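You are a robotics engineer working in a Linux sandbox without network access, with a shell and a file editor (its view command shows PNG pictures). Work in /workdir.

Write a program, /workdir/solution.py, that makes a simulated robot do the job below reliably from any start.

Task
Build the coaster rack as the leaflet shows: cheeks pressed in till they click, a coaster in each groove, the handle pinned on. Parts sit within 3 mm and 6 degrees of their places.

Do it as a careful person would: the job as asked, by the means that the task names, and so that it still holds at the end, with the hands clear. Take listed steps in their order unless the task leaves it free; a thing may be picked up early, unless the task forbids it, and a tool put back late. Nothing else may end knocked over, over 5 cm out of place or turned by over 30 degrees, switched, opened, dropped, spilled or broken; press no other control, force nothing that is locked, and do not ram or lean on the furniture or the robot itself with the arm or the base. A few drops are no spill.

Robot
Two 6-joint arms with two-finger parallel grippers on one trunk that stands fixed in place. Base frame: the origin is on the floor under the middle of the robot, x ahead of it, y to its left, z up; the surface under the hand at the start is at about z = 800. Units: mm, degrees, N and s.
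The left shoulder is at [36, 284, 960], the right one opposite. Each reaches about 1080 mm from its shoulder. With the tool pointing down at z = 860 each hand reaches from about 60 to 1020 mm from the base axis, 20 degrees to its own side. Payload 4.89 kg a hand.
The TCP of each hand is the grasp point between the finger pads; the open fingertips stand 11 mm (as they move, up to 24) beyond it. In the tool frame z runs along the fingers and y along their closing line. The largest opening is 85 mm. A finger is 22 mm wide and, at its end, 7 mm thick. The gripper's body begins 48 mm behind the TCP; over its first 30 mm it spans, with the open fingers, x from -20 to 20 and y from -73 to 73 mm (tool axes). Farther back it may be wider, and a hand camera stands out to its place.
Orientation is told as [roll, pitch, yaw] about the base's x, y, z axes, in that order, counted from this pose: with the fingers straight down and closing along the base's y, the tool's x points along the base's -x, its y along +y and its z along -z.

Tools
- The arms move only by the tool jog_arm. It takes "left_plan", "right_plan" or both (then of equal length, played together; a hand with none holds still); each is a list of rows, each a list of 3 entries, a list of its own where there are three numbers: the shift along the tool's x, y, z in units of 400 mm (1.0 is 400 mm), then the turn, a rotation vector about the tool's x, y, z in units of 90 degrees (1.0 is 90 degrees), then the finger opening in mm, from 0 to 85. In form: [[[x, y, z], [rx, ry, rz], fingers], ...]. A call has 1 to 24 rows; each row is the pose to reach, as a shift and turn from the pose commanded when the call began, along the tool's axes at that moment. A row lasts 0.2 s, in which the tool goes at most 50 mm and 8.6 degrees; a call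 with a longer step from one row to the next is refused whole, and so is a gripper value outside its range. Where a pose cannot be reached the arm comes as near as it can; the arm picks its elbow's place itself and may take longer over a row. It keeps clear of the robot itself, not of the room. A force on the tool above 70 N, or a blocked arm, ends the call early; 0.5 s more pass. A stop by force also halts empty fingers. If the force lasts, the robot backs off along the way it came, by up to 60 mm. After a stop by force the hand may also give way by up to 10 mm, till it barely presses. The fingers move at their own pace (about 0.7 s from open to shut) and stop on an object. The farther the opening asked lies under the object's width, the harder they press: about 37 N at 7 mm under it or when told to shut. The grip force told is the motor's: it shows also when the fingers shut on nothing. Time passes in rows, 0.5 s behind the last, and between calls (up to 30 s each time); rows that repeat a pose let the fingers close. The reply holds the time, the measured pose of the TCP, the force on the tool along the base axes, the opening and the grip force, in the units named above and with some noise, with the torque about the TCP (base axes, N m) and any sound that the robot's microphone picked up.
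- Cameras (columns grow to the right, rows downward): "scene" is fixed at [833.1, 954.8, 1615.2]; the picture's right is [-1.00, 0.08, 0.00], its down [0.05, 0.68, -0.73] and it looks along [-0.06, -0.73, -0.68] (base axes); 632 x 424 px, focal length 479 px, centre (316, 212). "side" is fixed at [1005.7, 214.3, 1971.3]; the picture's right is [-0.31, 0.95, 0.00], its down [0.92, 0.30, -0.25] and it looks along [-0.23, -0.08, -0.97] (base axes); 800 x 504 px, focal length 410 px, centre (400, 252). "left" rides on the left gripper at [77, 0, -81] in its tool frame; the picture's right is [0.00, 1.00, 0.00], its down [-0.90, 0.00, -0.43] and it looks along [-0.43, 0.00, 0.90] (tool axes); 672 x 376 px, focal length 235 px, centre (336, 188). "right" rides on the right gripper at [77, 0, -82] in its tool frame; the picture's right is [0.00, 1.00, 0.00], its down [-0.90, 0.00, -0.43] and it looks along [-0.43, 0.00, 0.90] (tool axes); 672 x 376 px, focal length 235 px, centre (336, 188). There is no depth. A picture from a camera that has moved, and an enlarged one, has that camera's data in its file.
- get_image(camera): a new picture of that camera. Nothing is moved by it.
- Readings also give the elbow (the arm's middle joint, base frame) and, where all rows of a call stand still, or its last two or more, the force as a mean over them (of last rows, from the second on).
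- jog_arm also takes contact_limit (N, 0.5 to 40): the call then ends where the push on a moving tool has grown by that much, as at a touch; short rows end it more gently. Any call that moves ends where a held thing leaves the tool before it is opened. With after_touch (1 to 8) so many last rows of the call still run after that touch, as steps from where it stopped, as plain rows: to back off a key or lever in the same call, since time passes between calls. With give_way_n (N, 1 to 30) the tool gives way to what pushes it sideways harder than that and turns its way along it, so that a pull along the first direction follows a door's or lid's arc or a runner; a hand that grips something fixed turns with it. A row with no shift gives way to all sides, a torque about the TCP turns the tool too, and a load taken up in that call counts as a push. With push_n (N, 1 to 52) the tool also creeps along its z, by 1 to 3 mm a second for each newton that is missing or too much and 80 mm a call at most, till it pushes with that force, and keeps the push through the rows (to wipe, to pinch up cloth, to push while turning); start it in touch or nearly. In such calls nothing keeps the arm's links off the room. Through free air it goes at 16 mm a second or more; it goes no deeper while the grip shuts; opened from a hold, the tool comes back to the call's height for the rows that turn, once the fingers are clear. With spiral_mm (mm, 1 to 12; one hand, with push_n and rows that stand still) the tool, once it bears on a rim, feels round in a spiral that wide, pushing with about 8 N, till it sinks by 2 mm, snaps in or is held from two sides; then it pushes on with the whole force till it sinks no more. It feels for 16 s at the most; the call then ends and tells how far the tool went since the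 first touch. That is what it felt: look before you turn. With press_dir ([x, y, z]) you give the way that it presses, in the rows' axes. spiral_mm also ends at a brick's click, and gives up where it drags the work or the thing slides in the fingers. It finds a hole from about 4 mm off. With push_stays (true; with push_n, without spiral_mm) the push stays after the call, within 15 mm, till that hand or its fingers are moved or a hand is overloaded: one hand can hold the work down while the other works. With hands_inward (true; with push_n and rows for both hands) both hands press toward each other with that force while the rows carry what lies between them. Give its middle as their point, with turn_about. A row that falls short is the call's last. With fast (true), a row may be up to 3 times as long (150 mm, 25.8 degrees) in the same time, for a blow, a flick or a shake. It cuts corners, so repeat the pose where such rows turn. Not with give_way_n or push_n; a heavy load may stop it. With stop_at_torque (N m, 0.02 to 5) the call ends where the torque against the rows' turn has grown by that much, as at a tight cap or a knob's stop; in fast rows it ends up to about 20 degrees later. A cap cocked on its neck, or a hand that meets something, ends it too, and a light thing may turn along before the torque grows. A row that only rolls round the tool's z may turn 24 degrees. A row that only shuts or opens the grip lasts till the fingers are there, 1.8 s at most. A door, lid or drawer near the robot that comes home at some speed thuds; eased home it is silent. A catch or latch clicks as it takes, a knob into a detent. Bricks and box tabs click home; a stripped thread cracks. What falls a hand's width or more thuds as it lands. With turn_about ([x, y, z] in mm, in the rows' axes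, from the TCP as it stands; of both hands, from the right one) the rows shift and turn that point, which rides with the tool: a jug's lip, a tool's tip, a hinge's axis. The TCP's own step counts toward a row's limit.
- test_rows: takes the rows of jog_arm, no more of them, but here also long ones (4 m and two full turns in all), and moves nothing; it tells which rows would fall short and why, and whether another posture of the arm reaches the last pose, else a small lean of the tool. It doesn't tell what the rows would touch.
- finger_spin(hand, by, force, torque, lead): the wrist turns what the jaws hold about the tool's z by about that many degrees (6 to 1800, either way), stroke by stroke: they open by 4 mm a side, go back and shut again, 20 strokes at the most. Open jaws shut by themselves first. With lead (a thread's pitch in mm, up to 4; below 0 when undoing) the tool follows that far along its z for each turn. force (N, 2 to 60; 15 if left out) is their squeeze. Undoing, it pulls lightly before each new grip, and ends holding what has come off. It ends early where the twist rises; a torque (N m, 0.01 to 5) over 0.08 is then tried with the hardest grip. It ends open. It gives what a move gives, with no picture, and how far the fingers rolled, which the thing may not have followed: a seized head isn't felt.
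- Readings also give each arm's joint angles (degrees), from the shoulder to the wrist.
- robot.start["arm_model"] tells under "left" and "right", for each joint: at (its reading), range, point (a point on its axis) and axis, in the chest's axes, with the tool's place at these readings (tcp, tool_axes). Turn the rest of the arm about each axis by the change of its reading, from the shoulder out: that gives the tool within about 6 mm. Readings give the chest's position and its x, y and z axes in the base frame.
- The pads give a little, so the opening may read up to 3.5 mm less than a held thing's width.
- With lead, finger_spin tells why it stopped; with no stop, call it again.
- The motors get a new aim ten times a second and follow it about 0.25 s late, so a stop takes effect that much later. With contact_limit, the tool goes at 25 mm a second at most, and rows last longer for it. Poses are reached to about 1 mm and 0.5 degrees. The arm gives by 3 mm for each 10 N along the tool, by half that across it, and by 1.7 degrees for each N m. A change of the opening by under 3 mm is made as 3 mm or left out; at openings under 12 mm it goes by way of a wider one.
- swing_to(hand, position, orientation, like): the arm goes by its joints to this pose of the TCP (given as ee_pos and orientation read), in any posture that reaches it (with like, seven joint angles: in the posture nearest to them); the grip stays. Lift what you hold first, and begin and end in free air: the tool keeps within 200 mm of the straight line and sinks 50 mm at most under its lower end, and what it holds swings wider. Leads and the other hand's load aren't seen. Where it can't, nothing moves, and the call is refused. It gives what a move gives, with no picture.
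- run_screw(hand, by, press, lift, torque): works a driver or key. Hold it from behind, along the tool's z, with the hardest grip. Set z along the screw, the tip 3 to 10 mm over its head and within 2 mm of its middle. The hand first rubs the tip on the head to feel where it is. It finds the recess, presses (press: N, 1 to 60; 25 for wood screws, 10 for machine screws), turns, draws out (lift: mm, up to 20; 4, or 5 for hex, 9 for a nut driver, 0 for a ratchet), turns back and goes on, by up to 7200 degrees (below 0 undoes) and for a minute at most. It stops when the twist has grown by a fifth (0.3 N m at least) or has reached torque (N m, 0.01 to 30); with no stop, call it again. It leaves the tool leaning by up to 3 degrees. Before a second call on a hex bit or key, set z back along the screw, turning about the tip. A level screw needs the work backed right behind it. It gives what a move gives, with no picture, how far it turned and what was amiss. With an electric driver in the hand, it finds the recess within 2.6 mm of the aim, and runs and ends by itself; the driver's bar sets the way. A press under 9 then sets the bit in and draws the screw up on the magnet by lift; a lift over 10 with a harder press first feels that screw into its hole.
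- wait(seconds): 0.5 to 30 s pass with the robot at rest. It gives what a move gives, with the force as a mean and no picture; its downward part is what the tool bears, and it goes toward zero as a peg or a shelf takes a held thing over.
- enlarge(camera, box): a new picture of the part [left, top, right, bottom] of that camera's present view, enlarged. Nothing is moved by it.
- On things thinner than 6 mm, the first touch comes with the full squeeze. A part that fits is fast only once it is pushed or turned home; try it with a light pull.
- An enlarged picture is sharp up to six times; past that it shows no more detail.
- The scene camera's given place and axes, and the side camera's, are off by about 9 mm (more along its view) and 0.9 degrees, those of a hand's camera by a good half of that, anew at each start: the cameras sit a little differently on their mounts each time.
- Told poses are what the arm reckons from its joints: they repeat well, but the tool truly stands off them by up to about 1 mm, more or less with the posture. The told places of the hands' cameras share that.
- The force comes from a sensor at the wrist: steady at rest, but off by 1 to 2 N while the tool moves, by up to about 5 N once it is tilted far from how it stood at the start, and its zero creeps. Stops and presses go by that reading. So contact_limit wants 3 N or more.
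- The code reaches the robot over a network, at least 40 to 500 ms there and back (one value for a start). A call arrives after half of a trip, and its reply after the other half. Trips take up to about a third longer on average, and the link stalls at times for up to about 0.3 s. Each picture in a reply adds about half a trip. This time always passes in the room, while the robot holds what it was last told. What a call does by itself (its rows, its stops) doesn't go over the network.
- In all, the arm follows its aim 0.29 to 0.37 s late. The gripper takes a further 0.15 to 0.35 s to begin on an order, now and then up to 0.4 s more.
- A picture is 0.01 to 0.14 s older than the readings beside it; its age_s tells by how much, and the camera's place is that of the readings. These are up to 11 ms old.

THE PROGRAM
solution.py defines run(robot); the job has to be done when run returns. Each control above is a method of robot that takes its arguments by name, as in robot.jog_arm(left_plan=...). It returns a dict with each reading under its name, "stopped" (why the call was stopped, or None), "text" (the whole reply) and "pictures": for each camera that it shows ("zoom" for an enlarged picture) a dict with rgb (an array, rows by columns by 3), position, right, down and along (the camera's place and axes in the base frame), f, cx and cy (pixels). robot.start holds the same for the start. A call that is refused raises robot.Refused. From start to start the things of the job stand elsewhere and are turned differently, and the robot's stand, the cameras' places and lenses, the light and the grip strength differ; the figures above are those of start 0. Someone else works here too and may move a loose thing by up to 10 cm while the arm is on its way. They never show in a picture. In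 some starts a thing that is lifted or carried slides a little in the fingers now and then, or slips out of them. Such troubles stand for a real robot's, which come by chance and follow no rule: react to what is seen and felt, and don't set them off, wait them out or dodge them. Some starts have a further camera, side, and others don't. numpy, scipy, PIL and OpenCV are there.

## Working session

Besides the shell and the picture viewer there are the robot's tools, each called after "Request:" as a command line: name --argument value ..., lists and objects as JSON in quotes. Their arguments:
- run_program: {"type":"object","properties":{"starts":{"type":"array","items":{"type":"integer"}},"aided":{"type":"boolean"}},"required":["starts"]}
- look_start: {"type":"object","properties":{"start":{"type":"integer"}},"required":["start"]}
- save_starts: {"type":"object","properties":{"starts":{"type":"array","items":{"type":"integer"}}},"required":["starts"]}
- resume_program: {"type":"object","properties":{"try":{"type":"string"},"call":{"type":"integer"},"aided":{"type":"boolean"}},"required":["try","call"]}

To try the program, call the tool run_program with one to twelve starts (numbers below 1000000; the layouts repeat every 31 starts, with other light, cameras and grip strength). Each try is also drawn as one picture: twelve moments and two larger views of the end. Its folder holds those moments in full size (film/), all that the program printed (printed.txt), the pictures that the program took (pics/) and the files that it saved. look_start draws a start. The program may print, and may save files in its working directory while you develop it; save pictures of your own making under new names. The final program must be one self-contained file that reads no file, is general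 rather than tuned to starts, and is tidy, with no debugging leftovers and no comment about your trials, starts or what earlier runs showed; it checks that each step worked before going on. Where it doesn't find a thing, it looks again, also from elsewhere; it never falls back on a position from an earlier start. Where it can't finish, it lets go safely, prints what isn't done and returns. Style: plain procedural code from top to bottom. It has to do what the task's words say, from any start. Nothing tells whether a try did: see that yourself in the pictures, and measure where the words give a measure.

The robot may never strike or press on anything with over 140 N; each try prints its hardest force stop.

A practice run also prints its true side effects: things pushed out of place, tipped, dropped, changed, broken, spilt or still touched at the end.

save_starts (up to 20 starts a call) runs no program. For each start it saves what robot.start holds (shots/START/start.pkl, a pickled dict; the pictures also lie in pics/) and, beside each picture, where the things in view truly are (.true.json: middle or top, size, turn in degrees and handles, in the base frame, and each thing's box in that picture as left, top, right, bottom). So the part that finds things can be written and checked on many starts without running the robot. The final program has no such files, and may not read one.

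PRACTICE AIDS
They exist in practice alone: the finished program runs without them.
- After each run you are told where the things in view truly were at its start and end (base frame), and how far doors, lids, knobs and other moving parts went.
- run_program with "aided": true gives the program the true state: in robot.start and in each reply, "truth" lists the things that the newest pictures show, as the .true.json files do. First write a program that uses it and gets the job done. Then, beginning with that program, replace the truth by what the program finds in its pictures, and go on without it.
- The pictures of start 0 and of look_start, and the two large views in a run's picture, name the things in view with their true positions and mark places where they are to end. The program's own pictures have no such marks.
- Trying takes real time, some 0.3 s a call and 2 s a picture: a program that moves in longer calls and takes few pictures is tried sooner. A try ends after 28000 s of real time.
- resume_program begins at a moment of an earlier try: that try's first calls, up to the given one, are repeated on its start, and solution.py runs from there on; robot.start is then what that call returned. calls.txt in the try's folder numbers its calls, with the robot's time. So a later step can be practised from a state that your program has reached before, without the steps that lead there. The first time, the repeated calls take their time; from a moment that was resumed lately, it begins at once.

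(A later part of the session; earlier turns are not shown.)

```bash
cd /workdir; cat > tools/summ.py <<'E'
import pickle, json, glob, numpy as np
for i in range(31):
    s=pickle.load(open(f'shots/{i}/start.pkl','rb'))
    th=[]
    for f in glob.glob(f'shots/{i}/pics/*.true.json'):
        for t in json.load(open(f))['things']:
            t=dict(t); t.pop('box',None)
            if t not in th: th.append(t)
    print('==',i,len(s['pictures']),'L',s['left_ee_pos'],'R',s['right_ee_pos'],s['chest position'])
    b=[t for t in th if t['name']=='rack kit board']
    if not b:
        for t in th: print('    ',t)
        continue
    b=b[0]
    c=np.array(b['centre']);a=np.radians(b['yaw'])
    R=np.array([[np.cos(a),-np.sin(a),0],[np.sin(a),np.cos(a),0],[0,0,1]])
    print('   board',b['centre'],b['size'],b['yaw'],b['foot_top_z'])
    out=[]
    for t in th:
        if any(k in t['name'] for k in ['rack','oiled coaster','tusk']) and 'size' in t and t is not b:
            l=R.T@(np.array(t['centre'])-c); l[2]=t['centre'][2]-b['foot_top_z'][0]
            out.append(f"{t['name'].split()[-1]} {np.round(l).astype(int).tolist()} {round((t['yaw']-b['yaw']+180)%360-180)}/{t['tilt']}")
    print('    ','; '.join(out))
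E
python3 tools/summ.py
```

```text
== 0 4 L [589.8, 191.6, 1134.6] R [443.0, -168.4, 1050.8] [0.1, -0.0, 960.1]
   board [686.0, -14.0, 811.0] [600.0, 184.0, 23.0] -135.0 [800.0, 823.0]
     coaster [-269, 0, 59] 0/0; coaster [-233, 0, 59] 0/0; coaster [-197, 0, 59] 0/0; coaster [-161, 0, 59] 0/0; pin [303, -64, 13] -31/11; pin [376, 42, 7] -84/7; handle [186, 108, 12] -169/9; cheek [156, 0, 84] 0/0; cheek [204, 0, 84] 0/0; foot [0, -28, 19] 0/0
== 1 4 L [606.6, 275.4, 1101.5] R [448.0, -156.1, 1158.1] [0.1, 0.0, 960.0]
   board [757.0, 57.0, 811.0] [600.0, 184.0, 23.0] -135.0 [800.0, 823.0]
     coaster [-269, 0, 59] 0/0; coaster [-233, -1, 59] 0/0; coaster [-197, 0, 59] 0/0; coaster [-161, -1, 59] 0/0; pin [189, 71, 16] 127/7; pin [347, 18, 7] -92/7; handle [1, 64, 22] 0/0; cheek [157, 0, 84] 0/0; cheek [205, 0, 84] 0/0; foot [0, -28, 19] 0/0
== 2 4 L [542.9, 140.0, 1128.2] R [478.6, -292.1, 1150.8] [-0.1, 0.1, 959.9]
   board [686.0, -85.0, 811.0] [600.0, 184.0, 23.0] -135.0 [800.0, 823.0]
     coaster [-269, -1, 59] 0/0; coaster [-233, 0, 59] 0/0; coaster [-197, -1, 59] 0/0; coaster [-161, 0, 59] 0/0; pin [311, -92, 12] 147/21; pin [271, 59, 17] 24/0; handle [11, -101, 13] -3/15; cheek [156, 0, 84] 0/0; cheek [204, 0, 84] 0/0; foot [0, -28, 19] 0/0
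== 3 4 L [385.3, 491.3, 1137.0] R [388.1, 12.6, 1158.7] [-0.1, 0.1, 960.0]
   board [395.0, 425.0, 811.0] [600.0, 184.0, 23.0] -90.0 [800.0, 823.0]
     coaster [-269, 0, 59] 0/0; coaster [-233, 0, 59] 0/0; coaster [-197, 0, 59] 0/0; coaster [-161, 0, 59] 0/0; pin [197, 83, 15] -76/10; pin [281, 106, 7] 170/90; handle [-203, 111, 12] 6/10; cheek [156, 0, 84] 0/0; cheek [204, 0, 84] 0/0; foot [0, -28, 19] 0/0
== 4 4 L [541.0, 299.1, 1138.3] R [462.8, -104.1, 1070.1] [0.0, -0.0, 959.9]
   board [757.0, 57.0, 811.0] [600.0, 184.0, 23.0] -135.0 [800.0, 823.0]
     coaster [-269, 0, 59] 0/0; coaster [-232, 0, 59] 0/0; coaster [-197, 0, 59] 0/0; coaster [-160, 0, 59] 0/0; pin [268, -125, 7] 28/90; pin [269, 105, 11] 124/8; handle [6, 83, 22] -19/0; cheek [157, 0, 84] 0/0; cheek [205, 0, 84] 0/0; foot [1, -28, 19] 0/0
== 5 4 L [350.3, 894.5, 1068.5] R [468.4, 70.4, 1087.5] [0.0, -0.2, 959.9]
     {'name': 'oiled coaster', 'centre': [445.0, 794.0, 859.0], 'size': [12.0, 95.0, 95.0], 'yaw': -90.0, 'tilt': 0, 'foot_top_z': [812.0, 907.0]}
     {'name': 'oiled coaster', 'centre': [445.0, 758.0, 859.0], 'size': [12.0, 95.0, 95.0], 'yaw': -90.0, 'tilt': 0, 'foot_top_z': [812.0, 907.0]}
     {'name': 'oiled coaster', 'centre': [445.0, 722.0, 859.0], 'size': [12.0, 95.0, 95.0], 'yaw': -90.0, 'tilt': 0, 'foot_top_z': [812.0, 907.0]}
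     {'name': 'oiled coaster', 'centre': [445.0, 686.0, 859.0], 'size': [12.0, 95.0, 95.0], 'yaw': -90.0, 'tilt': 0, 'foot_top_z': [812.0, 907.0]}
     {'name': 'tusk pin', 'centre': [380.0, 293.0, 816.0], 'size': [51.0, 16.0, 16.0], 'yaw': -139.0, 'tilt': 7, 'foot_top_z': [805.0, 826.0]}
     {'name': 'tusk pin', 'centre': [451.0, 181.0, 807.0], 'size': [51.0, 16.0, 16.0], 'yaw': 156.0, 'tilt': 7, 'foot_top_z': [796.0, 817.0]}
     {'name': 'rack handle', 'centre': [509.0, 525.0, 822.0], 'size': [190.0, 44.0, 12.0], 'yaw': -90.0, 'tilt': 0, 'foot_top_z': [816.0, 828.0]}
     {'name': 'rack cheek', 'centre': [445.0, 369.0, 884.0], 'size': [12.0, 56.0, 144.0], 'yaw': -90.0, 'tilt': 0, 'foot_top_z': [812.0, 956.0]}
     {'name': 'rack cheek', 'centre': [445.0, 321.0, 884.0], 'size': [12.0, 56.0, 144.0], 'yaw': -90.0, 'tilt': 0, 'foot_top_z': [812.0, 956.0]}
     {'name': 'coaster rack leaflet', 'centre': [479.0, 1078.0, 933.0], 'size': [420.0, 193.0, 265.0], 'yaw': -91.0, 'tilt': 0, 'foot_top_z': [800.0, 1065.0]}
     {'name': 'cork scrap', 'centre': [707.0, 13.0, 879.0], 'size': [19.0, 11.0, 3.0], 'yaw': -90.0, 'tilt': 0, 'foot_top_z': [878.0, 881.0]}
     {'name': 'short grey plastic strip', 'centre': [620.0, -18.0, 808.0], 'size': [86.0, 18.0, 16.0], 'yaw': -90.0, 'tilt': 0, 'foot_top_z': [800.0, 816.0]}
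     {'name': 'cork scrap', 'centre': [727.0, 11.0, 879.0], 'size': [23.0, 25.0, 3.0], 'yaw': -90.0, 'tilt': 0, 'foot_top_z': [878.0, 881.0]}
     {'name': 'black suction head', 'centre': [753.0, 105.0, 885.0], 'size': [62.0, 17.0, 46.0], 'yaw': -90.0, 'tilt': 0, 'foot_top_z': [862.0, 908.0]}
     {'name': 'clear acrylic offcut', 'centre': [544.0, -4.0, 755.0], 'size': [70.0, 60.0, 3.0], 'yaw': -108.0, 'tilt': 0, 'foot_top_z': [754.0, 757.0]}
     {'name': 'grey plastic plate', 'centre': [656.0, -19.0, 807.0], 'size': [87.0, 51.0, 15.0], 'yaw': -90.0, 'tilt': 0, 'foot_top_z': [800.0, 815.0]}
== 6 4 L [537.2, 160.7, 1105.4] R [418.2, -223.8, 1086.4] [0.0, 0.0, 960.1]
   board [721.0, -49.0, 811.0] [600.0, 184.0, 23.0] -135.0 [800.0, 823.0]
     coaster [-269, 0, 59] 0/0; coaster [-233, 1, 59] 0/0; coaster [-197, 1, 59] 0/0; coaster [-161, 0, 59] 0/0; pin [168, 59, 16] 159/7; pin [288, -5, 16] -137/7; handle [0, 65, 22] 0/0; cheek [156, 1, 84] 0/0; cheek [204, 1, 84] 0/0; foot [1, -28, 19] 0/0
== 7 4 L [614.3, 219.1, 1106.3] R [477.3, -294.2, 1145.4] [-0.1, -0.1, 959.8]
   board [686.0, -85.0, 811.0] [600.0, 184.0, 23.0] -135.0 [800.0, 823.0]
     coaster [-269, -1, 59] 0/0; coaster [-233, 0, 59] 0/0; coaster [-197, -1, 59] 0/0; coaster [-161, 0, 59] 0/0; pin [292, -71, 16] -108/7; pin [371, 93, 7] -104/7; handle [6, 83, 22] -159/0; cheek [156, 0, 84] 0/0; cheek [204, 0, 84] 0/0; foot [0, -28, 19] 0/0
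== 8 4 L [350.4, 896.4, 1109.1] R [473.4, 24.2, 1085.7] [-0.0, -0.1, 960.1]
     {'name': 'oiled coaster', 'centre': [445.0, 694.0, 859.0], 'size': [12.0, 95.0, 95.0], 'yaw': -90.0, 'tilt': 0, 'foot_top_z': [812.0, 907.0]}
     {'name': 'oiled coaster', 'centre': [445.0, 658.0, 859.0], 'size': [12.0, 95.0, 95.0], 'yaw': -90.0, 'tilt': 0, 'foot_top_z': [812.0, 907.0]}
     {'name': 'oiled coaster', 'centre': [445.0, 622.0, 859.0], 'size': [12.0, 95.0, 95.0], 'yaw': -90.0, 'tilt': 0, 'foot_top_z': [812.0, 907.0]}
     {'name': 'oiled coaster', 'centre': [445.0, 586.0, 859.0], 'size': [12.0, 95.0, 95.0], 'yaw': -90.0, 'tilt': 0, 'foot_top_z': [812.0, 907.0]}
     {'name': 'tusk pin', 'centre': [526.0, 217.0, 815.0], 'size': [51.0, 16.0, 16.0], 'yaw': -172.0, 'tilt': 10, 'foot_top_z': [803.0, 827.0]}
     {'name': 'tusk pin', 'centre': [544.0, 153.0, 812.0], 'size': [51.0, 16.0, 16.0], 'yaw': 34.0, 'tilt': 10, 'foot_top_z': [800.0, 824.0]}
     {'name': 'rack handle', 'centre': [551.0, 367.0, 816.0], 'size': [190.0, 44.0, 12.0], 'yaw': -105.0, 'tilt': 19, 'foot_top_z': [800.0, 832.0]}
     {'name': 'rack cheek', 'centre': [445.0, 269.0, 884.0], 'size': [12.0, 56.0, 144.0], 'yaw': -90.0, 'tilt': 0, 'foot_top_z': [812.0, 956.0]}
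     {'name': 'rack cheek', 'centre': [445.0, 221.0, 884.0], 'size': [12.0, 56.0, 144.0], 'yaw': -90.0, 'tilt': 0, 'foot_top_z': [812.0, 956.0]}
     {'name': 'coaster rack leaflet', 'centre': [424.0, 956.0, 933.0], 'size': [420.0, 193.0, 265.0], 'yaw': -90.0, 'tilt': 0, 'foot_top_z': [800.0, 1065.0]}
     {'name': 'clamp pad', 'centre': [627.0, 166.0, 830.0], 'moves': 'slides', 'axis': [0.0, 1.0, 0.0], 'now': -0.0, 'shut_open': [0.0, 30.0]}
     {'name': 'cork scrap', 'centre': [707.0, -88.0, 879.0], 'size': [19.0, 11.0, 3.0], 'yaw': -90.0, 'tilt': 0, 'foot_top_z': [878.0, 881.0]}
     {'name': 'black suction head', 'centre': [753.0, 5.0, 885.0], 'size': [62.0, 17.0, 46.0], 'yaw': -90.0, 'tilt': 0, 'foot_top_z': [862.0, 908.0]}
     {'name': 'short grey plastic strip', 'centre': [620.0, -118.0, 808.0], 'size': [86.0, 18.0, 16.0], 'yaw': -90.0, 'tilt': 0, 'foot_top_z': [800.0, 816.0]}
     {'name': 'cork scrap', 'centre': [727.0, -89.0, 879.0], 'size': [23.0, 25.0, 3.0], 'yaw': -90.0, 'tilt': 0, 'foot_top_z': [878.0, 881.0]}
     {'name': 'clear acrylic offcut', 'centre': [544.0, -104.0, 755.0], 'size': [70.0, 60.0, 3.0], 'yaw': -108.0, 'tilt': 0, 'foot_top_z': [754.0, 757.0]}
== 9 4 L [618.1, 226.5, 1084.2] R [430.3, -198.4, 1053.2] [-0.0, 0.1, 960.0]
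   board [757.0, -14.0, 811.0] [600.0, 184.0, 23.0] -135.0 [800.0, 823.0]
     coaster [-269, 0, 59] 0/0; coaster [-233, -1, 59] 0/0; coaster [-197, 0, 59] 0/0; coaster [-161, -1, 59] 0/0; pin [76, -105, 7] 10/7; pin [356, 30, 7] -111/7; handle [0, 64, 22] 0/0; cheek [156, -1, 84] 0/0; cheek [204, -1, 84] 0/0; foot [0, -28, 19] 0/0
== 10 4 L [368.3, 422.7, 1098.0] R [473.8, 21.0, 1126.8] [-0.1, 0.2, 959.9]
   board [445.0, 525.0, 811.0] [600.0, 184.0, 23.0] -90.0 [800.0, 823.0]
     coaster [-269, 0, 59] 0/0; coaster [-233, 0, 59] 0/0; coaster [-197, 0, 59] 0/0; coaster [-161, 0, 59] 0/0; pin [237, -55, 16] -102/7; pin [269, 100, 12] -92/21; handle [0, 64, 22] 0/0; cheek [156, 0, 84] 0/0; cheek [204, 0, 84] 0/0; foot [0, -28, 19] 0/0
== 11 4 L [425.9, 503.8, 1056.9] R [470.4, 62.5, 1051.4] [-0.1, 0.2, 959.9]
   board [445.0, 525.0, 811.0] [600.0, 184.0, 23.0] -90.0 [800.0, 823.0]
     coaster [-269, 0, 59] 0/0; coaster [-233, 0, 59] 0/0; coaster [-197, 0, 59] 0/0; coaster [-161, 0, 59] 0/0; pin [151, -70, 16] 87/7; pin [319, 79, 11] -166/18; handle [-45, 60, 22] 176/0; cheek [156, 0, 84] 0/0; cheek [204, 0, 84] 0/0; foot [0, -28, 19] 0/0
== 12 4 L [655.1, 269.5, 1050.5] R [431.6, -196.5, 1058.1] [-0.0, -0.1, 959.9]
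   board [686.0, -14.0, 811.0] [600.0, 184.0, 23.0] -135.0 [800.0, 823.0]
     coaster [-269, 0, 59] 0/0; coaster [-233, 0, 59] 0/0; coaster [-197, 0, 59] 0/0; coaster [-161, 0, 59] 0/0; pin [262, -83, 15] 56/9; pin [354, 53, 7] -149/7; handle [-18, 45, 22] -5/0; cheek [156, 0, 84] 0/0; cheek [204, 0, 84] 0/0; foot [0, -28, 19] 0/0
== 13 4 L [541.4, 300.4, 1132.6] R [453.6, -138.4, 1110.9] [-0.1, -0.1, 959.9]
   board [721.0, 21.0, 811.0] [600.0, 184.0, 23.0] -135.0 [800.0, 823.0]
     coaster [-269, -1, 59] 0/0; coaster [-233, 0, 59] 0/0; coaster [-198, 0, 59] 0/0; coaster [-161, 0, 59] 0/0; pin [57, -91, 15] 27/10; pin [321, 1, 11] -170/17; handle [87, 107, 14] 179/23; cheek [156, 0, 84] 0/0; cheek [204, 0, 84] 0/0; foot [0, -28, 19] 0/0
== 14 4 L [531.5, 177.7, 1146.4] R [495.5, -262.1, 1078.9] [-0.0, -0.2, 960.0]
     {'name': 'oiled coaster', 'centre': [947.0, 176.0, 859.0], 'size': [12.0, 95.0, 95.0], 'yaw': -135.0, 'tilt': 0, 'foot_top_z': [812.0, 907.0]}
     {'name': 'oiled coaster', 'centre': [921.0, 151.0, 859.0], 'size': [12.0, 95.0, 95.0], 'yaw': -135.0, 'tilt': 0, 'foot_top_z': [812.0, 907.0]}
     {'name': 'oiled coaster', 'centre': [896.0, 125.0, 859.0], 'size': [12.0, 95.0, 95.0], 'yaw': -135.0, 'tilt': 0, 'foot_top_z': [812.0, 907.0]}
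     {'name': 'oiled coaster', 'centre': [870.0, 100.0, 859.0], 'size': [12.0, 95.0, 95.0], 'yaw': -135.0, 'tilt': 0, 'foot_top_z': [812.0, 907.0]}
     {'name': 'tusk pin', 'centre': [573.0, -40.0, 811.0], 'size': [51.0, 16.0, 16.0], 'yaw': -66.0, 'tilt': 18, 'foot_top_z': [795.0, 827.0]}
     {'name': 'tusk pin', 'centre': [622.0, -280.0, 815.0], 'size': [51.0, 16.0, 16.0], 'yaw': -157.0, 'tilt': 11, 'foot_top_z': [802.0, 827.0]}
     {'name': 'rack handle', 'centre': [802.0, -59.0, 822.0], 'size': [190.0, 44.0, 12.0], 'yaw': -135.0, 'tilt': 0, 'foot_top_z': [816.0, 828.0]}
     {'name': 'rack cheek', 'centre': [646.0, -124.0, 884.0], 'size': [12.0, 56.0, 144.0], 'yaw': -135.0, 'tilt': 0, 'foot_top_z': [812.0, 956.0]}
     {'name': 'rack cheek', 'centre': [612.0, -158.0, 884.0], 'size': [12.0, 56.0, 144.0], 'yaw': -135.0, 'tilt': 0, 'foot_top_z': [812.0, 956.0]}
     {'name': 'clamp pad', 'centre': [702.0, -326.0, 830.0], 'moves': 'slides', 'axis': [0.71, 0.71, 0.0], 'now': -0.0, 'shut_open': [0.0, 30.0]}
     {'name': 'cork scrap', 'centre': [580.0, -562.0, 879.0], 'size': [19.0, 11.0, 3.0], 'yaw': -135.0, 'tilt': 0, 'foot_top_z': [878.0, 881.0]}
     {'name': 'black suction head', 'centre': [677.0, -529.0, 885.0], 'size': [62.0, 17.0, 46.0], 'yaw': -135.0, 'tilt': 0, 'foot_top_z': [862.0, 908.0]}
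     {'name': 'short grey plastic strip', 'centre': [496.0, -522.0, 808.0], 'size': [86.0, 18.0, 16.0], 'yaw': -135.0, 'tilt': 0, 'foot_top_z': [800.0, 816.0]}
     {'name': 'clear acrylic offcut', 'centre': [453.0, -458.0, 755.0], 'size': [70.0, 60.0, 3.0], 'yaw': -153.0, 'tilt': 0, 'foot_top_z': [754.0, 757.0]}
     {'name': 'cork scrap', 'centre': [593.0, -577.0, 879.0], 'size': [23.0, 25.0, 3.0], 'yaw': -135.0, 'tilt': 0, 'foot_top_z': [878.0, 881.0]}
     {'name': 'press platen', 'centre': [854.0, -349.0, 946.0], 'moves': 'slides', 'axis': [0.0, 0.0, -1.0], 'now': -0.0, 'shut_open': [0.0, 70.0]}
== 15 4 L [624.8, 246.7, 1127.3] R [416.8, -224.8, 1069.0] [0.0, 0.1, 960.0]
     {'name': 'oiled coaster', 'centre': [876.0, 176.0, 859.0], 'size': [12.0, 95.0, 95.0], 'yaw': -135.0, 'tilt': 0, 'foot_top_z': [812.0, 907.0]}
     {'name': 'oiled coaster', 'centre': [851.0, 151.0, 859.0], 'size': [12.0, 95.0, 95.0], 'yaw': -135.0, 'tilt': 0, 'foot_top_z': [812.0, 907.0]}
     {'name': 'oiled coaster', 'centre': [825.0, 125.0, 859.0], 'size': [12.0, 95.0, 95.0], 'yaw': -135.0, 'tilt': 0, 'foot_top_z': [812.0, 907.0]}
     {'name': 'oiled coaster', 'centre': [800.0, 100.0, 859.0], 'size': [12.0, 95.0, 95.0], 'yaw': -135.0, 'tilt': 0, 'foot_top_z': [812.0, 907.0]}
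     {'name': 'tusk pin', 'centre': [422.0, -135.0, 811.0], 'size': [51.0, 16.0, 16.0], 'yaw': -164.0, 'tilt': 90, 'foot_top_z': [800.0, 823.0]}
     {'name': 'tusk pin', 'centre': [573.0, -326.0, 807.0], 'size': [51.0, 16.0, 16.0], 'yaw': 120.0, 'tilt': 7, 'foot_top_z': [796.0, 817.0]}
     {'name': 'rack handle', 'centre': [723.0, -119.0, 816.0], 'size': [190.0, 44.0, 12.0], 'yaw': -135.0, 'tilt': 30, 'foot_top_z': [800.0, 832.0]}
     {'name': 'rack cheek', 'centre': [576.0, -124.0, 884.0], 'size': [12.0, 56.0, 144.0], 'yaw': -135.0, 'tilt': 0, 'foot_top_z': [812.0, 956.0]}
     {'name': 'rack cheek', 'centre': [542.0, -158.0, 884.0], 'size': [12.0, 56.0, 144.0], 'yaw': -135.0, 'tilt': 0, 'foot_top_z': [812.0, 956.0]}
     {'name': 'clamp pad', 'centre': [631.0, -326.0, 830.0], 'moves': 'slides', 'axis': [0.71, 0.71, 0.0], 'now': -0.0, 'shut_open': [0.0, 30.0]}
     {'name': 'clear acrylic offcut', 'centre': [382.0, -458.0, 755.0], 'size': [70.0, 60.0, 3.0], 'yaw': -153.0, 'tilt': 0, 'foot_top_z': [754.0, 757.0]}
     {'name': 'rack foot', 'centre': [666.0, 6.0, 819.0], 'size': [190.0, 56.0, 20.0], 'yaw': -135.0, 'tilt': 0, 'foot_top_z': [809.0, 829.0]}
     {'name': 'short grey plastic strip', 'centre': [426.0, -522.0, 808.0], 'size': [86.0, 18.0, 16.0], 'yaw': -135.0, 'tilt': 0, 'foot_top_z': [800.0, 816.0]}
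     {'name': 'black suction head', 'centre': [607.0, -529.0, 885.0], 'size': [62.0, 17.0, 46.0], 'yaw': -135.0, 'tilt': 0, 'foot_top_z': [862.0, 908.0]}
     {'name': 'press platen', 'centre': [784.0, -349.0, 946.0], 'moves': 'slides', 'axis': [0.0, 0.0, -1.0], 'now': -0.0, 'shut_open': [0.0, 70.0]}
     {'name': 'cork scrap', 'centre': [523.0, -577.0, 879.0], 'size': [23.0, 25.0, 3.0], 'yaw': -135.0, 'tilt': 0, 'foot_top_z': [878.0, 881.0]}
== 16 4 L [507.8, 238.7, 1130.8] R [508.4, -236.2, 1083.7] [-0.0, 0.1, 959.8]
   board [721.0, -49.0, 811.0] [600.0, 184.0, 23.0] -135.0 [800.0, 823.0]
     coaster [-269, 0, 59] 0/0; coaster [-233, 1, 59] 0/0; coaster [-197, 1, 59] 0/0; coaster [-161, 1, 59] 0/0; pin [269, -70, 16] 4/7; pin [359, 18, 7] 51/7; handle [-102, 105, 17] 173/11; cheek [156, 1, 84] 0/0; cheek [204, 1, 84] 0/0; foot [1, -28, 19] 0/0
== 17 4 L [701.0, 346.0, 1051.5] R [521.6, -205.2, 1072.1] [-0.1, -0.2, 960.0]
   board [757.0, -14.0, 811.0] [600.0, 184.0, 23.0] -135.0 [800.0, 823.0]
     coaster [-269, 0, 59] 0/0; coaster [-233, -1, 59] 0/0; coaster [-197, 0, 59] 0/0; coaster [-161, -1, 59] 0/0; pin [223, -75, 16] -104/7; pin [283, -4, 16] 52/7; handle [19, 43, 22] -1/0; cheek [156, -1, 84] 0/0; cheek [204, -1, 84] 0/0; foot [0, -28, 19] 0/0
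== 18 4 L [371.0, 419.9, 1108.2] R [385.4, 46.9, 1098.1] [0.1, 0.1, 960.2]
   board [395.0, 475.0, 811.0] [600.0, 184.0, 23.0] -90.0 [800.0, 823.0]
     coaster [-269, 0, 59] 0/0; coaster [-233, 0, 59] 0/0; coaster [-197, 0, 59] 0/0; coaster [-161, 0, 59] 0/0; pin [214, 70, 16] 127/7; pin [305, 94, 9] 131/126; handle [0, 64, 22] 0/0; cheek [156, 0, 84] 0/0; cheek [204, 0, 84] 0/0; foot [0, -28, 19] 0/0
== 19 4 L [526.7, 193.0, 1147.9] R [425.0, -210.6, 1145.2] [0.0, 0.1, 960.0]
   board [686.0, -14.0, 811.0] [600.0, 184.0, 23.0] -135.0 [800.0, 823.0]
     coaster [-269, 0, 59] 0/0; coaster [-233, 0, 59] 0/0; coaster [-197, 0, 59] 0/0; coaster [-161, 0, 59] 0/0; pin [230, -83, 16] -135/7; pin [350, 76, 7] -141/7; handle [-31, 81, 22] 174/0; cheek [156, 0, 84] 0/0; cheek [204, 0, 84] 0/0; foot [0, -28, 19] 0/0
== 20 4 L [387.6, 450.3, 1108.6] R [466.7, 82.8, 1059.0] [-0.1, 0.0, 960.0]
   board [445.0, 475.0, 811.0] [600.0, 184.0, 23.0] -90.0 [800.0, 823.0]
     coaster [-269, 0, 59] 0/0; coaster [-233, 0, 59] 0/0; coaster [-197, 0, 59] 0/0; coaster [-161, 0, 59] 0/0; pin [198, -110, 7] 1/90; pin [355, 37, 7] 58/7; handle [85, 99, 17] -21/17; cheek [156, 0, 84] 0/0; cheek [204, 0, 84] 0/0; foot [0, -28, 19] 0/0
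== 21 4 L [366.7, 556.2, 1116.1] R [382.0, 70.7, 1133.6] [0.1, 0.1, 960.0]
   board [445.0, 525.0, 811.0] [600.0, 184.0, 23.0] -90.0 [800.0, 823.0]
     coaster [-269, 0, 59] 0/0; coaster [-233, 0, 59] 0/0; coaster [-197, 0, 59] 0/0; coaster [-161, 0, 59] 0/0; pin [147, -111, 11] 129/19; pin [351, 11, 7] 63/7; handle [203, 65, 17] 1/6; cheek [156, 0, 84] 0/0; cheek [204, 0, 84] 0/0; foot [0, -28, 19] 0/0
== 22 4 L [537.8, 285.2, 1151.8] R [521.7, -206.0, 1130.1] [-0.1, -0.1, 960.3]
   board [721.0, -49.0, 811.0] [600.0, 184.0, 23.0] -135.0 [800.0, 823.0]
     coaster [-269, 0, 59] 0/0; coaster [-233, 1, 59] 0/0; coaster [-197, 1, 59] 0/0; coaster [-161, 1, 59] 0/0; pin [-11, -98, 12] -99/10; pin [279, -16, 16] 162/7; handle [-25, 78, 22] -156/0; cheek [156, 1, 84] 0/0; cheek [204, 1, 84] 0/0; foot [1, -28, 19] 0/0
== 23 4 L [501.0, 251.0, 1115.2] R [458.3, -121.5, 1051.9] [-0.1, 0.1, 960.0]
   board [757.0, 57.0, 811.0] [600.0, 184.0, 23.0] -135.0 [800.0, 823.0]
     coaster [-269, 0, 59] 0/0; coaster [-232, 0, 59] 0/0; coaster [-197, 0, 59] 0/0; coaster [-160, 0, 59] 0/0; pin [200, 98, 12] 100/10; pin [363, 10, 7] -89/7; handle [-21, 83, 22] 172/0; cheek [157, 0, 84] 0/0; cheek [205, 0, 84] 0/0; foot [1, -28, 19] 0/0
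== 24 4 L [208.2, 913.3, 1068.7] R [383.2, 62.4, 1133.5] [-0.0, -0.0, 959.9]
     {'name': 'oiled coaster', 'centre': [445.0, 794.0, 859.0], 'size': [12.0, 95.0, 95.0], 'yaw': -90.0, 'tilt': 0, 'foot_top_z': [812.0, 907.0]}
     {'name': 'oiled coaster', 'centre': [445.0, 758.0, 859.0], 'size': [12.0, 95.0, 95.0], 'yaw': -90.0, 'tilt': 0, 'foot_top_z': [812.0, 907.0]}
     {'name': 'oiled coaster', 'centre': [445.0, 722.0, 859.0], 'size': [12.0, 95.0, 95.0], 'yaw': -90.0, 'tilt': 0, 'foot_top_z': [812.0, 907.0]}
     {'name': 'oiled coaster', 'centre': [445.0, 686.0, 859.0], 'size': [12.0, 95.0, 95.0], 'yaw': -90.0, 'tilt': 0, 'foot_top_z': [812.0, 907.0]}
     {'name': 'tusk pin', 'centre': [329.0, 432.0, 807.0], 'size': [51.0, 16.0, 16.0], 'yaw': 91.0, 'tilt': 90, 'foot_top_z': [796.0, 817.0]}
     {'name': 'tusk pin', 'centre': [561.0, 237.0, 807.0], 'size': [51.0, 16.0, 16.0], 'yaw': -123.0, 'tilt': 90, 'foot_top_z': [796.0, 817.0]}
     {'name': 'rack handle', 'centre': [557.0, 387.0, 812.0], 'size': [190.0, 44.0, 12.0], 'yaw': -97.0, 'tilt': 10, 'foot_top_z': [800.0, 823.0]}
     {'name': 'rack cheek', 'centre': [445.0, 369.0, 884.0], 'size': [12.0, 56.0, 144.0], 'yaw': -90.0, 'tilt': 0, 'foot_top_z': [812.0, 956.0]}
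     {'name': 'rack cheek', 'centre': [445.0, 321.0, 884.0], 'size': [12.0, 56.0, 144.0], 'yaw': -90.0, 'tilt': 0, 'foot_top_z': [812.0, 956.0]}
     {'name': 'coaster rack leaflet', 'centre': [441.0, 1054.0, 933.0], 'size': [420.0, 193.0, 265.0], 'yaw': -92.0, 'tilt': 0, 'foot_top_z': [800.0, 1065.0]}
     {'name': 'short grey plastic strip', 'centre': [620.0, -18.0, 808.0], 'size': [86.0, 18.0, 16.0], 'yaw': -90.0, 'tilt': 0, 'foot_top_z': [800.0, 816.0]}
     {'name': 'cork scrap', 'centre': [708.0, 12.0, 879.0], 'size': [19.0, 11.0, 3.0], 'yaw': -90.0, 'tilt': 0, 'foot_top_z': [878.0, 881.0]}
     {'name': 'clear acrylic offcut', 'centre': [544.0, -4.0, 755.0], 'size': [70.0, 60.0, 3.0], 'yaw': -108.0, 'tilt': 0, 'foot_top_z': [754.0, 757.0]}
     {'name': 'long grey plastic bar', 'centre': [620.0, -81.0, 809.0], 'size': [29.0, 114.0, 18.0], 'yaw': -90.0, 'tilt': 0, 'foot_top_z': [800.0, 818.0]}
     {'name': 'cork scrap', 'centre': [728.0, 11.0, 879.0], 'size': [23.0, 25.0, 3.0], 'yaw': -90.0, 'tilt': 0, 'foot_top_z': [878.0, 881.0]}
     {'name': 'grey plastic plate', 'centre': [656.0, -20.0, 807.0], 'size': [87.0, 51.0, 15.0], 'yaw': -90.0, 'tilt': 0, 'foot_top_z': [800.0, 815.0]}
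== 25 4 L [631.1, 332.8, 1066.2] R [429.9, -200.7, 1112.0] [-0.0, -0.0, 959.9]
   board [686.0, -14.0, 811.0] [600.0, 184.0, 23.0] -135.0 [800.0, 823.0]
     coaster [-269, 0, 59] 0/0; coaster [-233, 0, 59] 0/0; coaster [-197, 0, 59] 0/0; coaster [-161, 0, 59] 0/0; pin [98, -107, 7] 4/7; pin [350, 28, 7] -89/7; handle [-59, 86, 22] 178/4; cheek [156, 0, 84] 0/0; cheek [204, 0, 84] 0/0; foot [0, -28, 19] 0/0
== 26 4 L [596.3, 202.5, 1092.7] R [455.1, -133.6, 1133.5] [-0.1, -0.0, 960.0]
   board [721.0, 21.0, 811.0] [600.0, 184.0, 23.0] -135.0 [800.0, 823.0]
     coaster [-269, -1, 59] 0/0; coaster [-233, 0, 59] 0/0; coaster [-198, 0, 59] 0/0; coaster [-161, 0, 59] 0/0; pin [190, 79, 16] 164/7; pin [330, -5, 7] 150/90; handle [-1, 64, 22] 0/0; cheek [156, 0, 84] 0/0; cheek [204, 0, 84] 0/0; foot [0, -28, 19] 0/0
== 27 4 L [551.0, 232.6, 1097.7] R [441.6, -173.8, 1141.5] [-0.0, 0.1, 960.0]
   board [721.0, 21.0, 811.0] [600.0, 184.0, 23.0] -135.0 [800.0, 823.0]
     coaster [-269, -1, 59] 0/0; coaster [-233, 0, 59] 0/0; coaster [-198, 0, 59] 0/0; coaster [-161, 0, 59] 0/0; pin [233, 91, 14] -102/16; pin [351, 71, 7] -34/7; handle [-26, 57, 22] 171/0; cheek [156, 0, 84] 0/0; cheek [204, 0, 84] 0/0; foot [0, -28, 19] 0/0
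== 28 4 L [594.0, 205.1, 1095.0] R [416.4, -227.5, 1062.1] [0.1, -0.2, 960.2]
   board [721.0, -49.0, 811.0] [600.0, 184.0, 23.0] -135.0 [800.0, 823.0]
     coaster [-269, 0, 59] 0/0; coaster [-233, 1, 59] 0/0; coaster [-197, 1, 59] 0/0; coaster [-161, 0, 59] 0/0; pin [230, -16, 16] 91/7; pin [329, 39, 7] 82/7; handle [27, 83, 22] 177/0; cheek [156, 1, 84] 0/0; cheek [204, 1, 84] 0/0; foot [1, -28, 19] 0/0
== 29 4 L [522.3, 204.1, 1115.4] R [437.6, -182.6, 1097.0] [-0.1, 0.2, 960.1]
   board [651.0, -49.0, 811.0] [600.0, 184.0, 23.0] -135.0 [800.0, 823.0]
     coaster [-269, 0, 59] 0/0; coaster [-232, 0, 59] 0/0; coaster [-197, 0, 59] 0/0; coaster [-160, 0, 59] 0/0; pin [117, -101, 12] 103/21; pin [313, 35, 11] 20/8; handle [106, 109, 13] 166/8; cheek [157, 0, 84] 0/0; cheek [205, 0, 84] 0/0; foot [1, -28, 19] 0/0
== 30 4 L [442.8, 486.3, 1060.2] R [474.4, 11.4, 1148.8] [-0.0, -0.0, 959.9]
   board [445.0, 475.0, 811.0] [600.0, 184.0, 23.0] -90.0 [800.0, 823.0]
     coaster [-269, 0, 59] 0/0; coaster [-233, 0, 59] 0/0; coaster [-197, 0, 59] 0/0; coaster [-161, 0, 59] 0/0; pin [276, -20, 16] -26/7; pin [352, 6, 7] 39/7; handle [-39, 102, 15] 0/27; cheek [156, 0, 84] 0/0; cheek [204, 0, 84] 0/0; foot [0, -28, 19] 0/0
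```

```bash
cd /workdir; cat > solution.py <<'E'
import numpy as np
from PIL import Image
def run(robot):
    for i,(cam,box) in enumerate([('scene',[0,145,270,420]),('scene',[0,200,140,340]),('scene',[120,180,270,330]),('scene',[50,290,220,420]),('scene',[240,90,440,275]),('scene',[310,90,440,210]),('side',[270,110,370,225]),('side',[320,180,420,260]),('left',[160,100,300,220]),('left',[0,60,170,200]),('right',[210,95,350,170]),('right',[240,180,440,310])]):
        r=robot.enlarge(camera=cam,box=box)
        p=r['pictures']['zoom']
        print(i,cam,box,p['rgb'].shape,p['f'],p['cx'],p['cy'],r['t'],list(r['pictures']))
        print(r['text'])
E
```

```text
(no output)
```

Request:
run_program --starts '[0]'

```text
start 0: the program crashed; ended at 1 s after 1 calls; force stops 0; side effects: none; picture: runs/003_start0/film.png
truly, at the start (base frame, mm): oiled coaster middle [876.0, 176.0, 859.0], turned -135.0 degrees; oiled coaster middle [851.0, 151.0, 859.0], turned -135.0 degrees; oiled coaster middle [825.0, 125.0, 859.0], turned -135.0 degrees; oiled coaster middle [800.0, 100.0, 859.0], turned -135.0 degrees; tusk pin middle [426.0, -183.0, 813.0], turned -166.0 degrees; tusk pin middle [450.0, -310.0, 807.0], turned 141.0 degrees; rack handle middle [631.0, -222.0, 812.0], turned 56.0 degrees; rack cheek middle [576.0, -124.0, 884.0], turned -135.0 degrees; rack cheek middle [542.0, -158.0, 884.0], turned -135.0 degrees; clamp pad middle [631.0, -326.0, 830.0], slid to -0.0 (shut 0.0, open 30.0); rack foot middle [666.0, 6.0, 819.0], turned -135.0 degrees; rack kit board middle [686.0, -14.0, 811.0], turned -135.0 degrees; press platen middle [783.0, -349.0, 946.0], slid to -0.0 (shut 0.0, open 70.0); clear acrylic offcut middle [382.0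, -458.0, 755.0], turned -153.0 degrees; black suction head middle [607.0, -529.0, 885.0], turned -135.0 degrees; short grey plastic strip middle [426.0, -522.0, 808.0], turned -135.0 degrees
truly, at the end (base frame, mm): oiled coaster middle [876.0, 176.0, 859.0], turned -135.0 degrees; oiled coaster middle [851.0, 151.0, 859.0], turned -135.0 degrees; oiled coaster middle [825.0, 125.0, 859.0], turned -135.0 degrees; oiled coaster middle [800.0, 100.0, 859.0], turned -135.0 degrees; tusk pin middle [426.0, -183.0, 813.0], turned -166.0 degrees; tusk pin middle [450.0, -310.0, 807.0], turned 141.0 degrees; rack handle middle [631.0, -222.0, 812.0], turned 56.0 degrees; rack cheek middle [576.0, -124.0, 884.0], turned -135.0 degrees; rack cheek middle [542.0, -158.0, 884.0], turned -135.0 degrees; clamp pad middle [631.0, -326.0, 830.0], slid to -0.0 (shut 0.0, open 30.0); rack foot middle [666.0, 6.0, 819.0], turned -135.0 degrees; rack kit board middle [686.0, -14.0, 811.0], turned -135.0 degrees; press platen middle [783.0, -349.0, 946.0], slid to -0.0 (shut 0.0, open 70.0); clear acrylic offcut middle [382.0, -458.0, 755.0], turned -153.0 degrees; black suction head middle [607.0, -529.0, 885.0], turned -135.0 degrees; short grey plastic strip middle [426.0, -522.0, 808.0], turned -135.0 degrees
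truly, parts that move: clamp pad slides from 0 (shut) to 30 (open) mm: -0 at the start, -0 to -0 on the way, -0 at the end; press platen slides from 0 (shut) to 70 (open) mm: -0 at the start, -0 to -0 on the way, -0 at the end
Traceback (most recent call last):
  File "solution.py", line 7, in run
    print(i,cam,box,p['rgb'].shape,p['f'],p['cx'],p['cy'],r['t'],list(r['pictures']))
                                                          ~^^^^^
KeyError: 't'
```

```bash
cd /workdir; sed -i "s/,r\['t'\],list(r\['pictures'\])/,list(r)/" solution.py; ls -R runs | head -30
```

```text
runs:
003_start0

runs/003_start0:
calls.txt
film
film.png
pics
printed.txt
solution.py

runs/003_start0/film:
00_0s.png
01_0s.png
02_0s.png
03_0s.png
04_0s.png
05_0s.png
06_1s.png
07_1s.png
08_1s.png
09_1s.png
10_1s.png
11_1s.png

runs/003_start0/pics:
000_left.json
000_left.png
000_right.json
000_right.png
```

Request:
run_program --starts '[0]'

```text
start 0: the program ran to its end; ended at 8 s after 12 calls; force stops 0; side effects: none; picture: runs/004_start0/film.png
truly, at the start (base frame, mm): oiled coaster middle [876.0, 176.0, 859.0], turned -135.0 degrees; oiled coaster middle [851.0, 151.0, 859.0], turned -135.0 degrees; oiled coaster middle [825.0, 125.0, 859.0], turned -135.0 degrees; oiled coaster middle [800.0, 100.0, 859.0], turned -135.0 degrees; tusk pin middle [426.0, -183.0, 813.0], turned -166.0 degrees; tusk pin middle [450.0, -310.0, 807.0], turned 141.0 degrees; rack handle middle [631.0, -222.0, 812.0], turned 56.0 degrees; rack cheek middle [576.0, -124.0, 884.0], turned -135.0 degrees; rack cheek middle [542.0, -158.0, 884.0], turned -135.0 degrees; clamp pad middle [631.0, -326.0, 830.0], slid to -0.0 (shut 0.0, open 30.0); rack foot middle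 [666.0, 6.0, 819.0], turned -135.0 degrees; rack kit board middle [686.0, -14.0, 811.0], turned -135.0 degrees; press platen middle [783.0, -349.0, 946.0], slid to -0.0 (shut 0.0, open 70.0); clear acrylic offcut middle [382.0, -458.0, 755.0], turned -153.0 degrees; black suction head middle [607.0, -529.0, 885.0], turned -135.0 degrees; short grey plastic strip middle [426.0, -522.0, 808.0], turned -135.0 degrees
truly, at the end (base frame, mm): oiled coaster middle [876.0, 176.0, 859.0], turned -135.0 degrees; oiled coaster middle [851.0, 151.0, 859.0], turned -135.0 degrees; oiled coaster middle [825.0, 125.0, 859.0], turned -135.0 degrees; oiled coaster middle [800.0, 100.0, 859.0], turned -135.0 degrees; tusk pin middle [426.0, -183.0, 813.0], turned -166.0 degrees; tusk pin middle [450.0, -310.0, 807.0], turned 141.0 degrees; rack handle middle [631.0, -222.0, 812.0], turned 56.0 degrees; rack cheek middle [576.0, -124.0, 884.0], turned -135.0 degrees; rack cheek middle [542.0, -158.0, 884.0], turned -135.0 degrees; clamp pad middle [631.0, -326.0, 830.0], slid to -0.0 (shut 0.0, open 30.0); rack foot middle [666.0, 6.0, 819.0], turned -135.0 degrees; rack kit board middle [686.0, -14.0, 811.0], turned -135.0 degrees; press platen middle [783.0, -349.0, 946.0], slid to -0.0 (shut 0.0, open 70.0); clear acrylic offcut middle [382.0, -458.0, 755.0], turned -153.0 degrees; black suction head middle [607.0, -529.0, 885.0], turned -135.0 degrees; short grey plastic strip middle [426.0, -522.0, 808.0], turned -135.0 degrees
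truly, parts that move: clamp pad slides from 0 (shut) to 30 (open) mm: -0 at the start, -0 to -0 on the way, -0 at the end; press platen slides from 0 (shut) to 70 (open) mm: -0 at the start, -0 to -0 on the way, -0 at the end
0 scene [0, 145, 270, 420] (424, 632, 3) 738.2 487.2 103.3 ['stopped', 'text', '1.54 times; it has an f, cx and cy of its own', 'pictures']
1.54 times; it has an f, cx and cy of its own
1 scene [0, 200, 140, 340] (424, 632, 3) 1450.1 957.0 36.3 ['stopped', 'text', '3.03 times; it has an f, cx and cy of its own', 'pictures']
3.03 times; it has an f, cx and cy of its own
2 scene [120, 180, 270, 330] (424, 632, 3) 1353.4 658.0 90.5 ['stopped', 'text', '2.83 times; it has an f, cx and cy of its own', 'pictures']
2.83 times; it has an f, cx and cy of its own
3 scene [50, 290, 220, 420] (424, 632, 3) 1561.7 906.3 -254.4 ['stopped', 'text', '3.26 times; it has an f, cx and cy of its own', 'pictures']
3.26 times; it has an f, cx and cy of its own
4 scene [240, 90, 440, 275] (424, 632, 3) 1097.4 261.0 279.6 ['stopped', 'text', '2.29 times; it has an f, cx and cy of its own', 'pictures']
2.29 times; it has an f, cx and cy of its own
5 scene [310, 90, 440, 210] (424, 632, 3) 1691.8 107.5 431.1 ['stopped', 'text', '3.53 times; it has an f, cx and cy of its own', 'pictures']
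3.53 times; it has an f, cx and cy of its own
6 side [270, 110, 370, 225] (504, 800, 3) 1797.7 750.6 622.3 ['stopped', 'text', '4.38 times; it has an f, cx and cy of its own', 'pictures']
4.38 times; it has an f, cx and cy of its own
7 side [320, 180, 420, 260] (504, 800, 3) 2584.2 589.0 453.6 ['stopped', 'text', '6.30 times; it has an f, cx and cy of its own', 'pictures']
6.30 times; it has an f, cx and cy of its own
8 left [160, 100, 300, 220] (376, 672, 3) 735.7 668.1 275.7 ['stopped', 'text', '3.13 times; it has an f, cx and cy of its own', 'pictures']
3.13 times; it has an f, cx and cy of its own
9 left [0, 60, 170, 200] (376, 672, 3) 630.6 902.4 343.8 ['stopped', 'text', '2.69 times; it has an f, cx and cy of its own', 'pictures']
2.69 times; it has an f, cx and cy of its own
10 right [210, 95, 350, 170] (376, 672, 3) 1127.1 604.8 454.4 ['stopped', 'text', '4.80 times; it has an f, cx and cy of its own', 'pictures']
4.80 times; it has an f, cx and cy of its own
11 right [240, 180, 440, 310] (376, 672, 3) 679.1 324.4 23.1 ['stopped', 'text', '2.89 times; it has an f, cx and cy of its own', 'pictures']
2.89 times; it has an f, cx and cy of its own
```

```bash
cd /workdir; ls runs/004_start0/pics runs/004_start0; cat runs/004_start0/calls.txt; cat > tools/mont.py <<'E'
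import sys
from PIL import Image, ImageDraw
out=sys.argv[1]; cols=int(sys.argv[2]); sc=float(sys.argv[3]); fs=sys.argv[4:]
ims=[Image.open(f).convert('RGB') for f in fs]
ims=[i.resize((int(i.width*sc),int(i.height*sc)),Image.LANCZOS) for i in ims]
w=max(i.width for i in ims);h=max(i.height for i in ims)
rows=(len(ims)+cols-1)//cols
M=Image.new('RGB',(w*cols,h*rows))
for k,i in enumerate(ims):
    M.paste(i,((k%cols)*w,(k//cols)*h))
    ImageDraw.Draw(M).text(((k%cols)*w+3,(k//cols)*h+3),'/'.join(fs[k].split('/')[-3:]),fill=(255,0,255))
M.save(out)
E
P=runs/004_start0/pics; python3 tools/mont.py view/a.png 2 1 $(ls $P/*zoom*.png | head -6);  python3 tools/mont.py view/b.png 2 1 $(ls $P/*zoom*.png | tail -6)
```

```text
runs/004_start0:
calls.txt
film
film.png
pics
printed.txt
solution.py

runs/004_start0/pics:
000_left.json
000_left.png
000_right.json
000_right.png
000_scene.json
000_scene.png
000_side.json
000_side.png
001_zoom.json
001_zoom.png
002_zoom.json
002_zoom.png
003_zoom.json
003_zoom.png
004_zoom.json
004_zoom.png
005_zoom.json
005_zoom.png
006_zoom.json
006_zoom.png
007_zoom.json
007_zoom.png
008_zoom.json
008_zoom.png
009_zoom.json
009_zoom.png
011_zoom.json
011_zoom.png
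012_zoom.json
012_zoom.png
013_zoom.json
013_zoom.png
1 0.3 s enlarge
2 0.9 s enlarge
3 1.6 s enlarge
4 2.2 s enlarge
5 2.8 s enlarge
6 3.5 s enlarge
7 4.1 s enlarge
8 4.9 s enlarge
9 5.5 s enlarge
10 6.2 s enlarge
11 7.0 s enlarge
12 7.6 s enlarge
```

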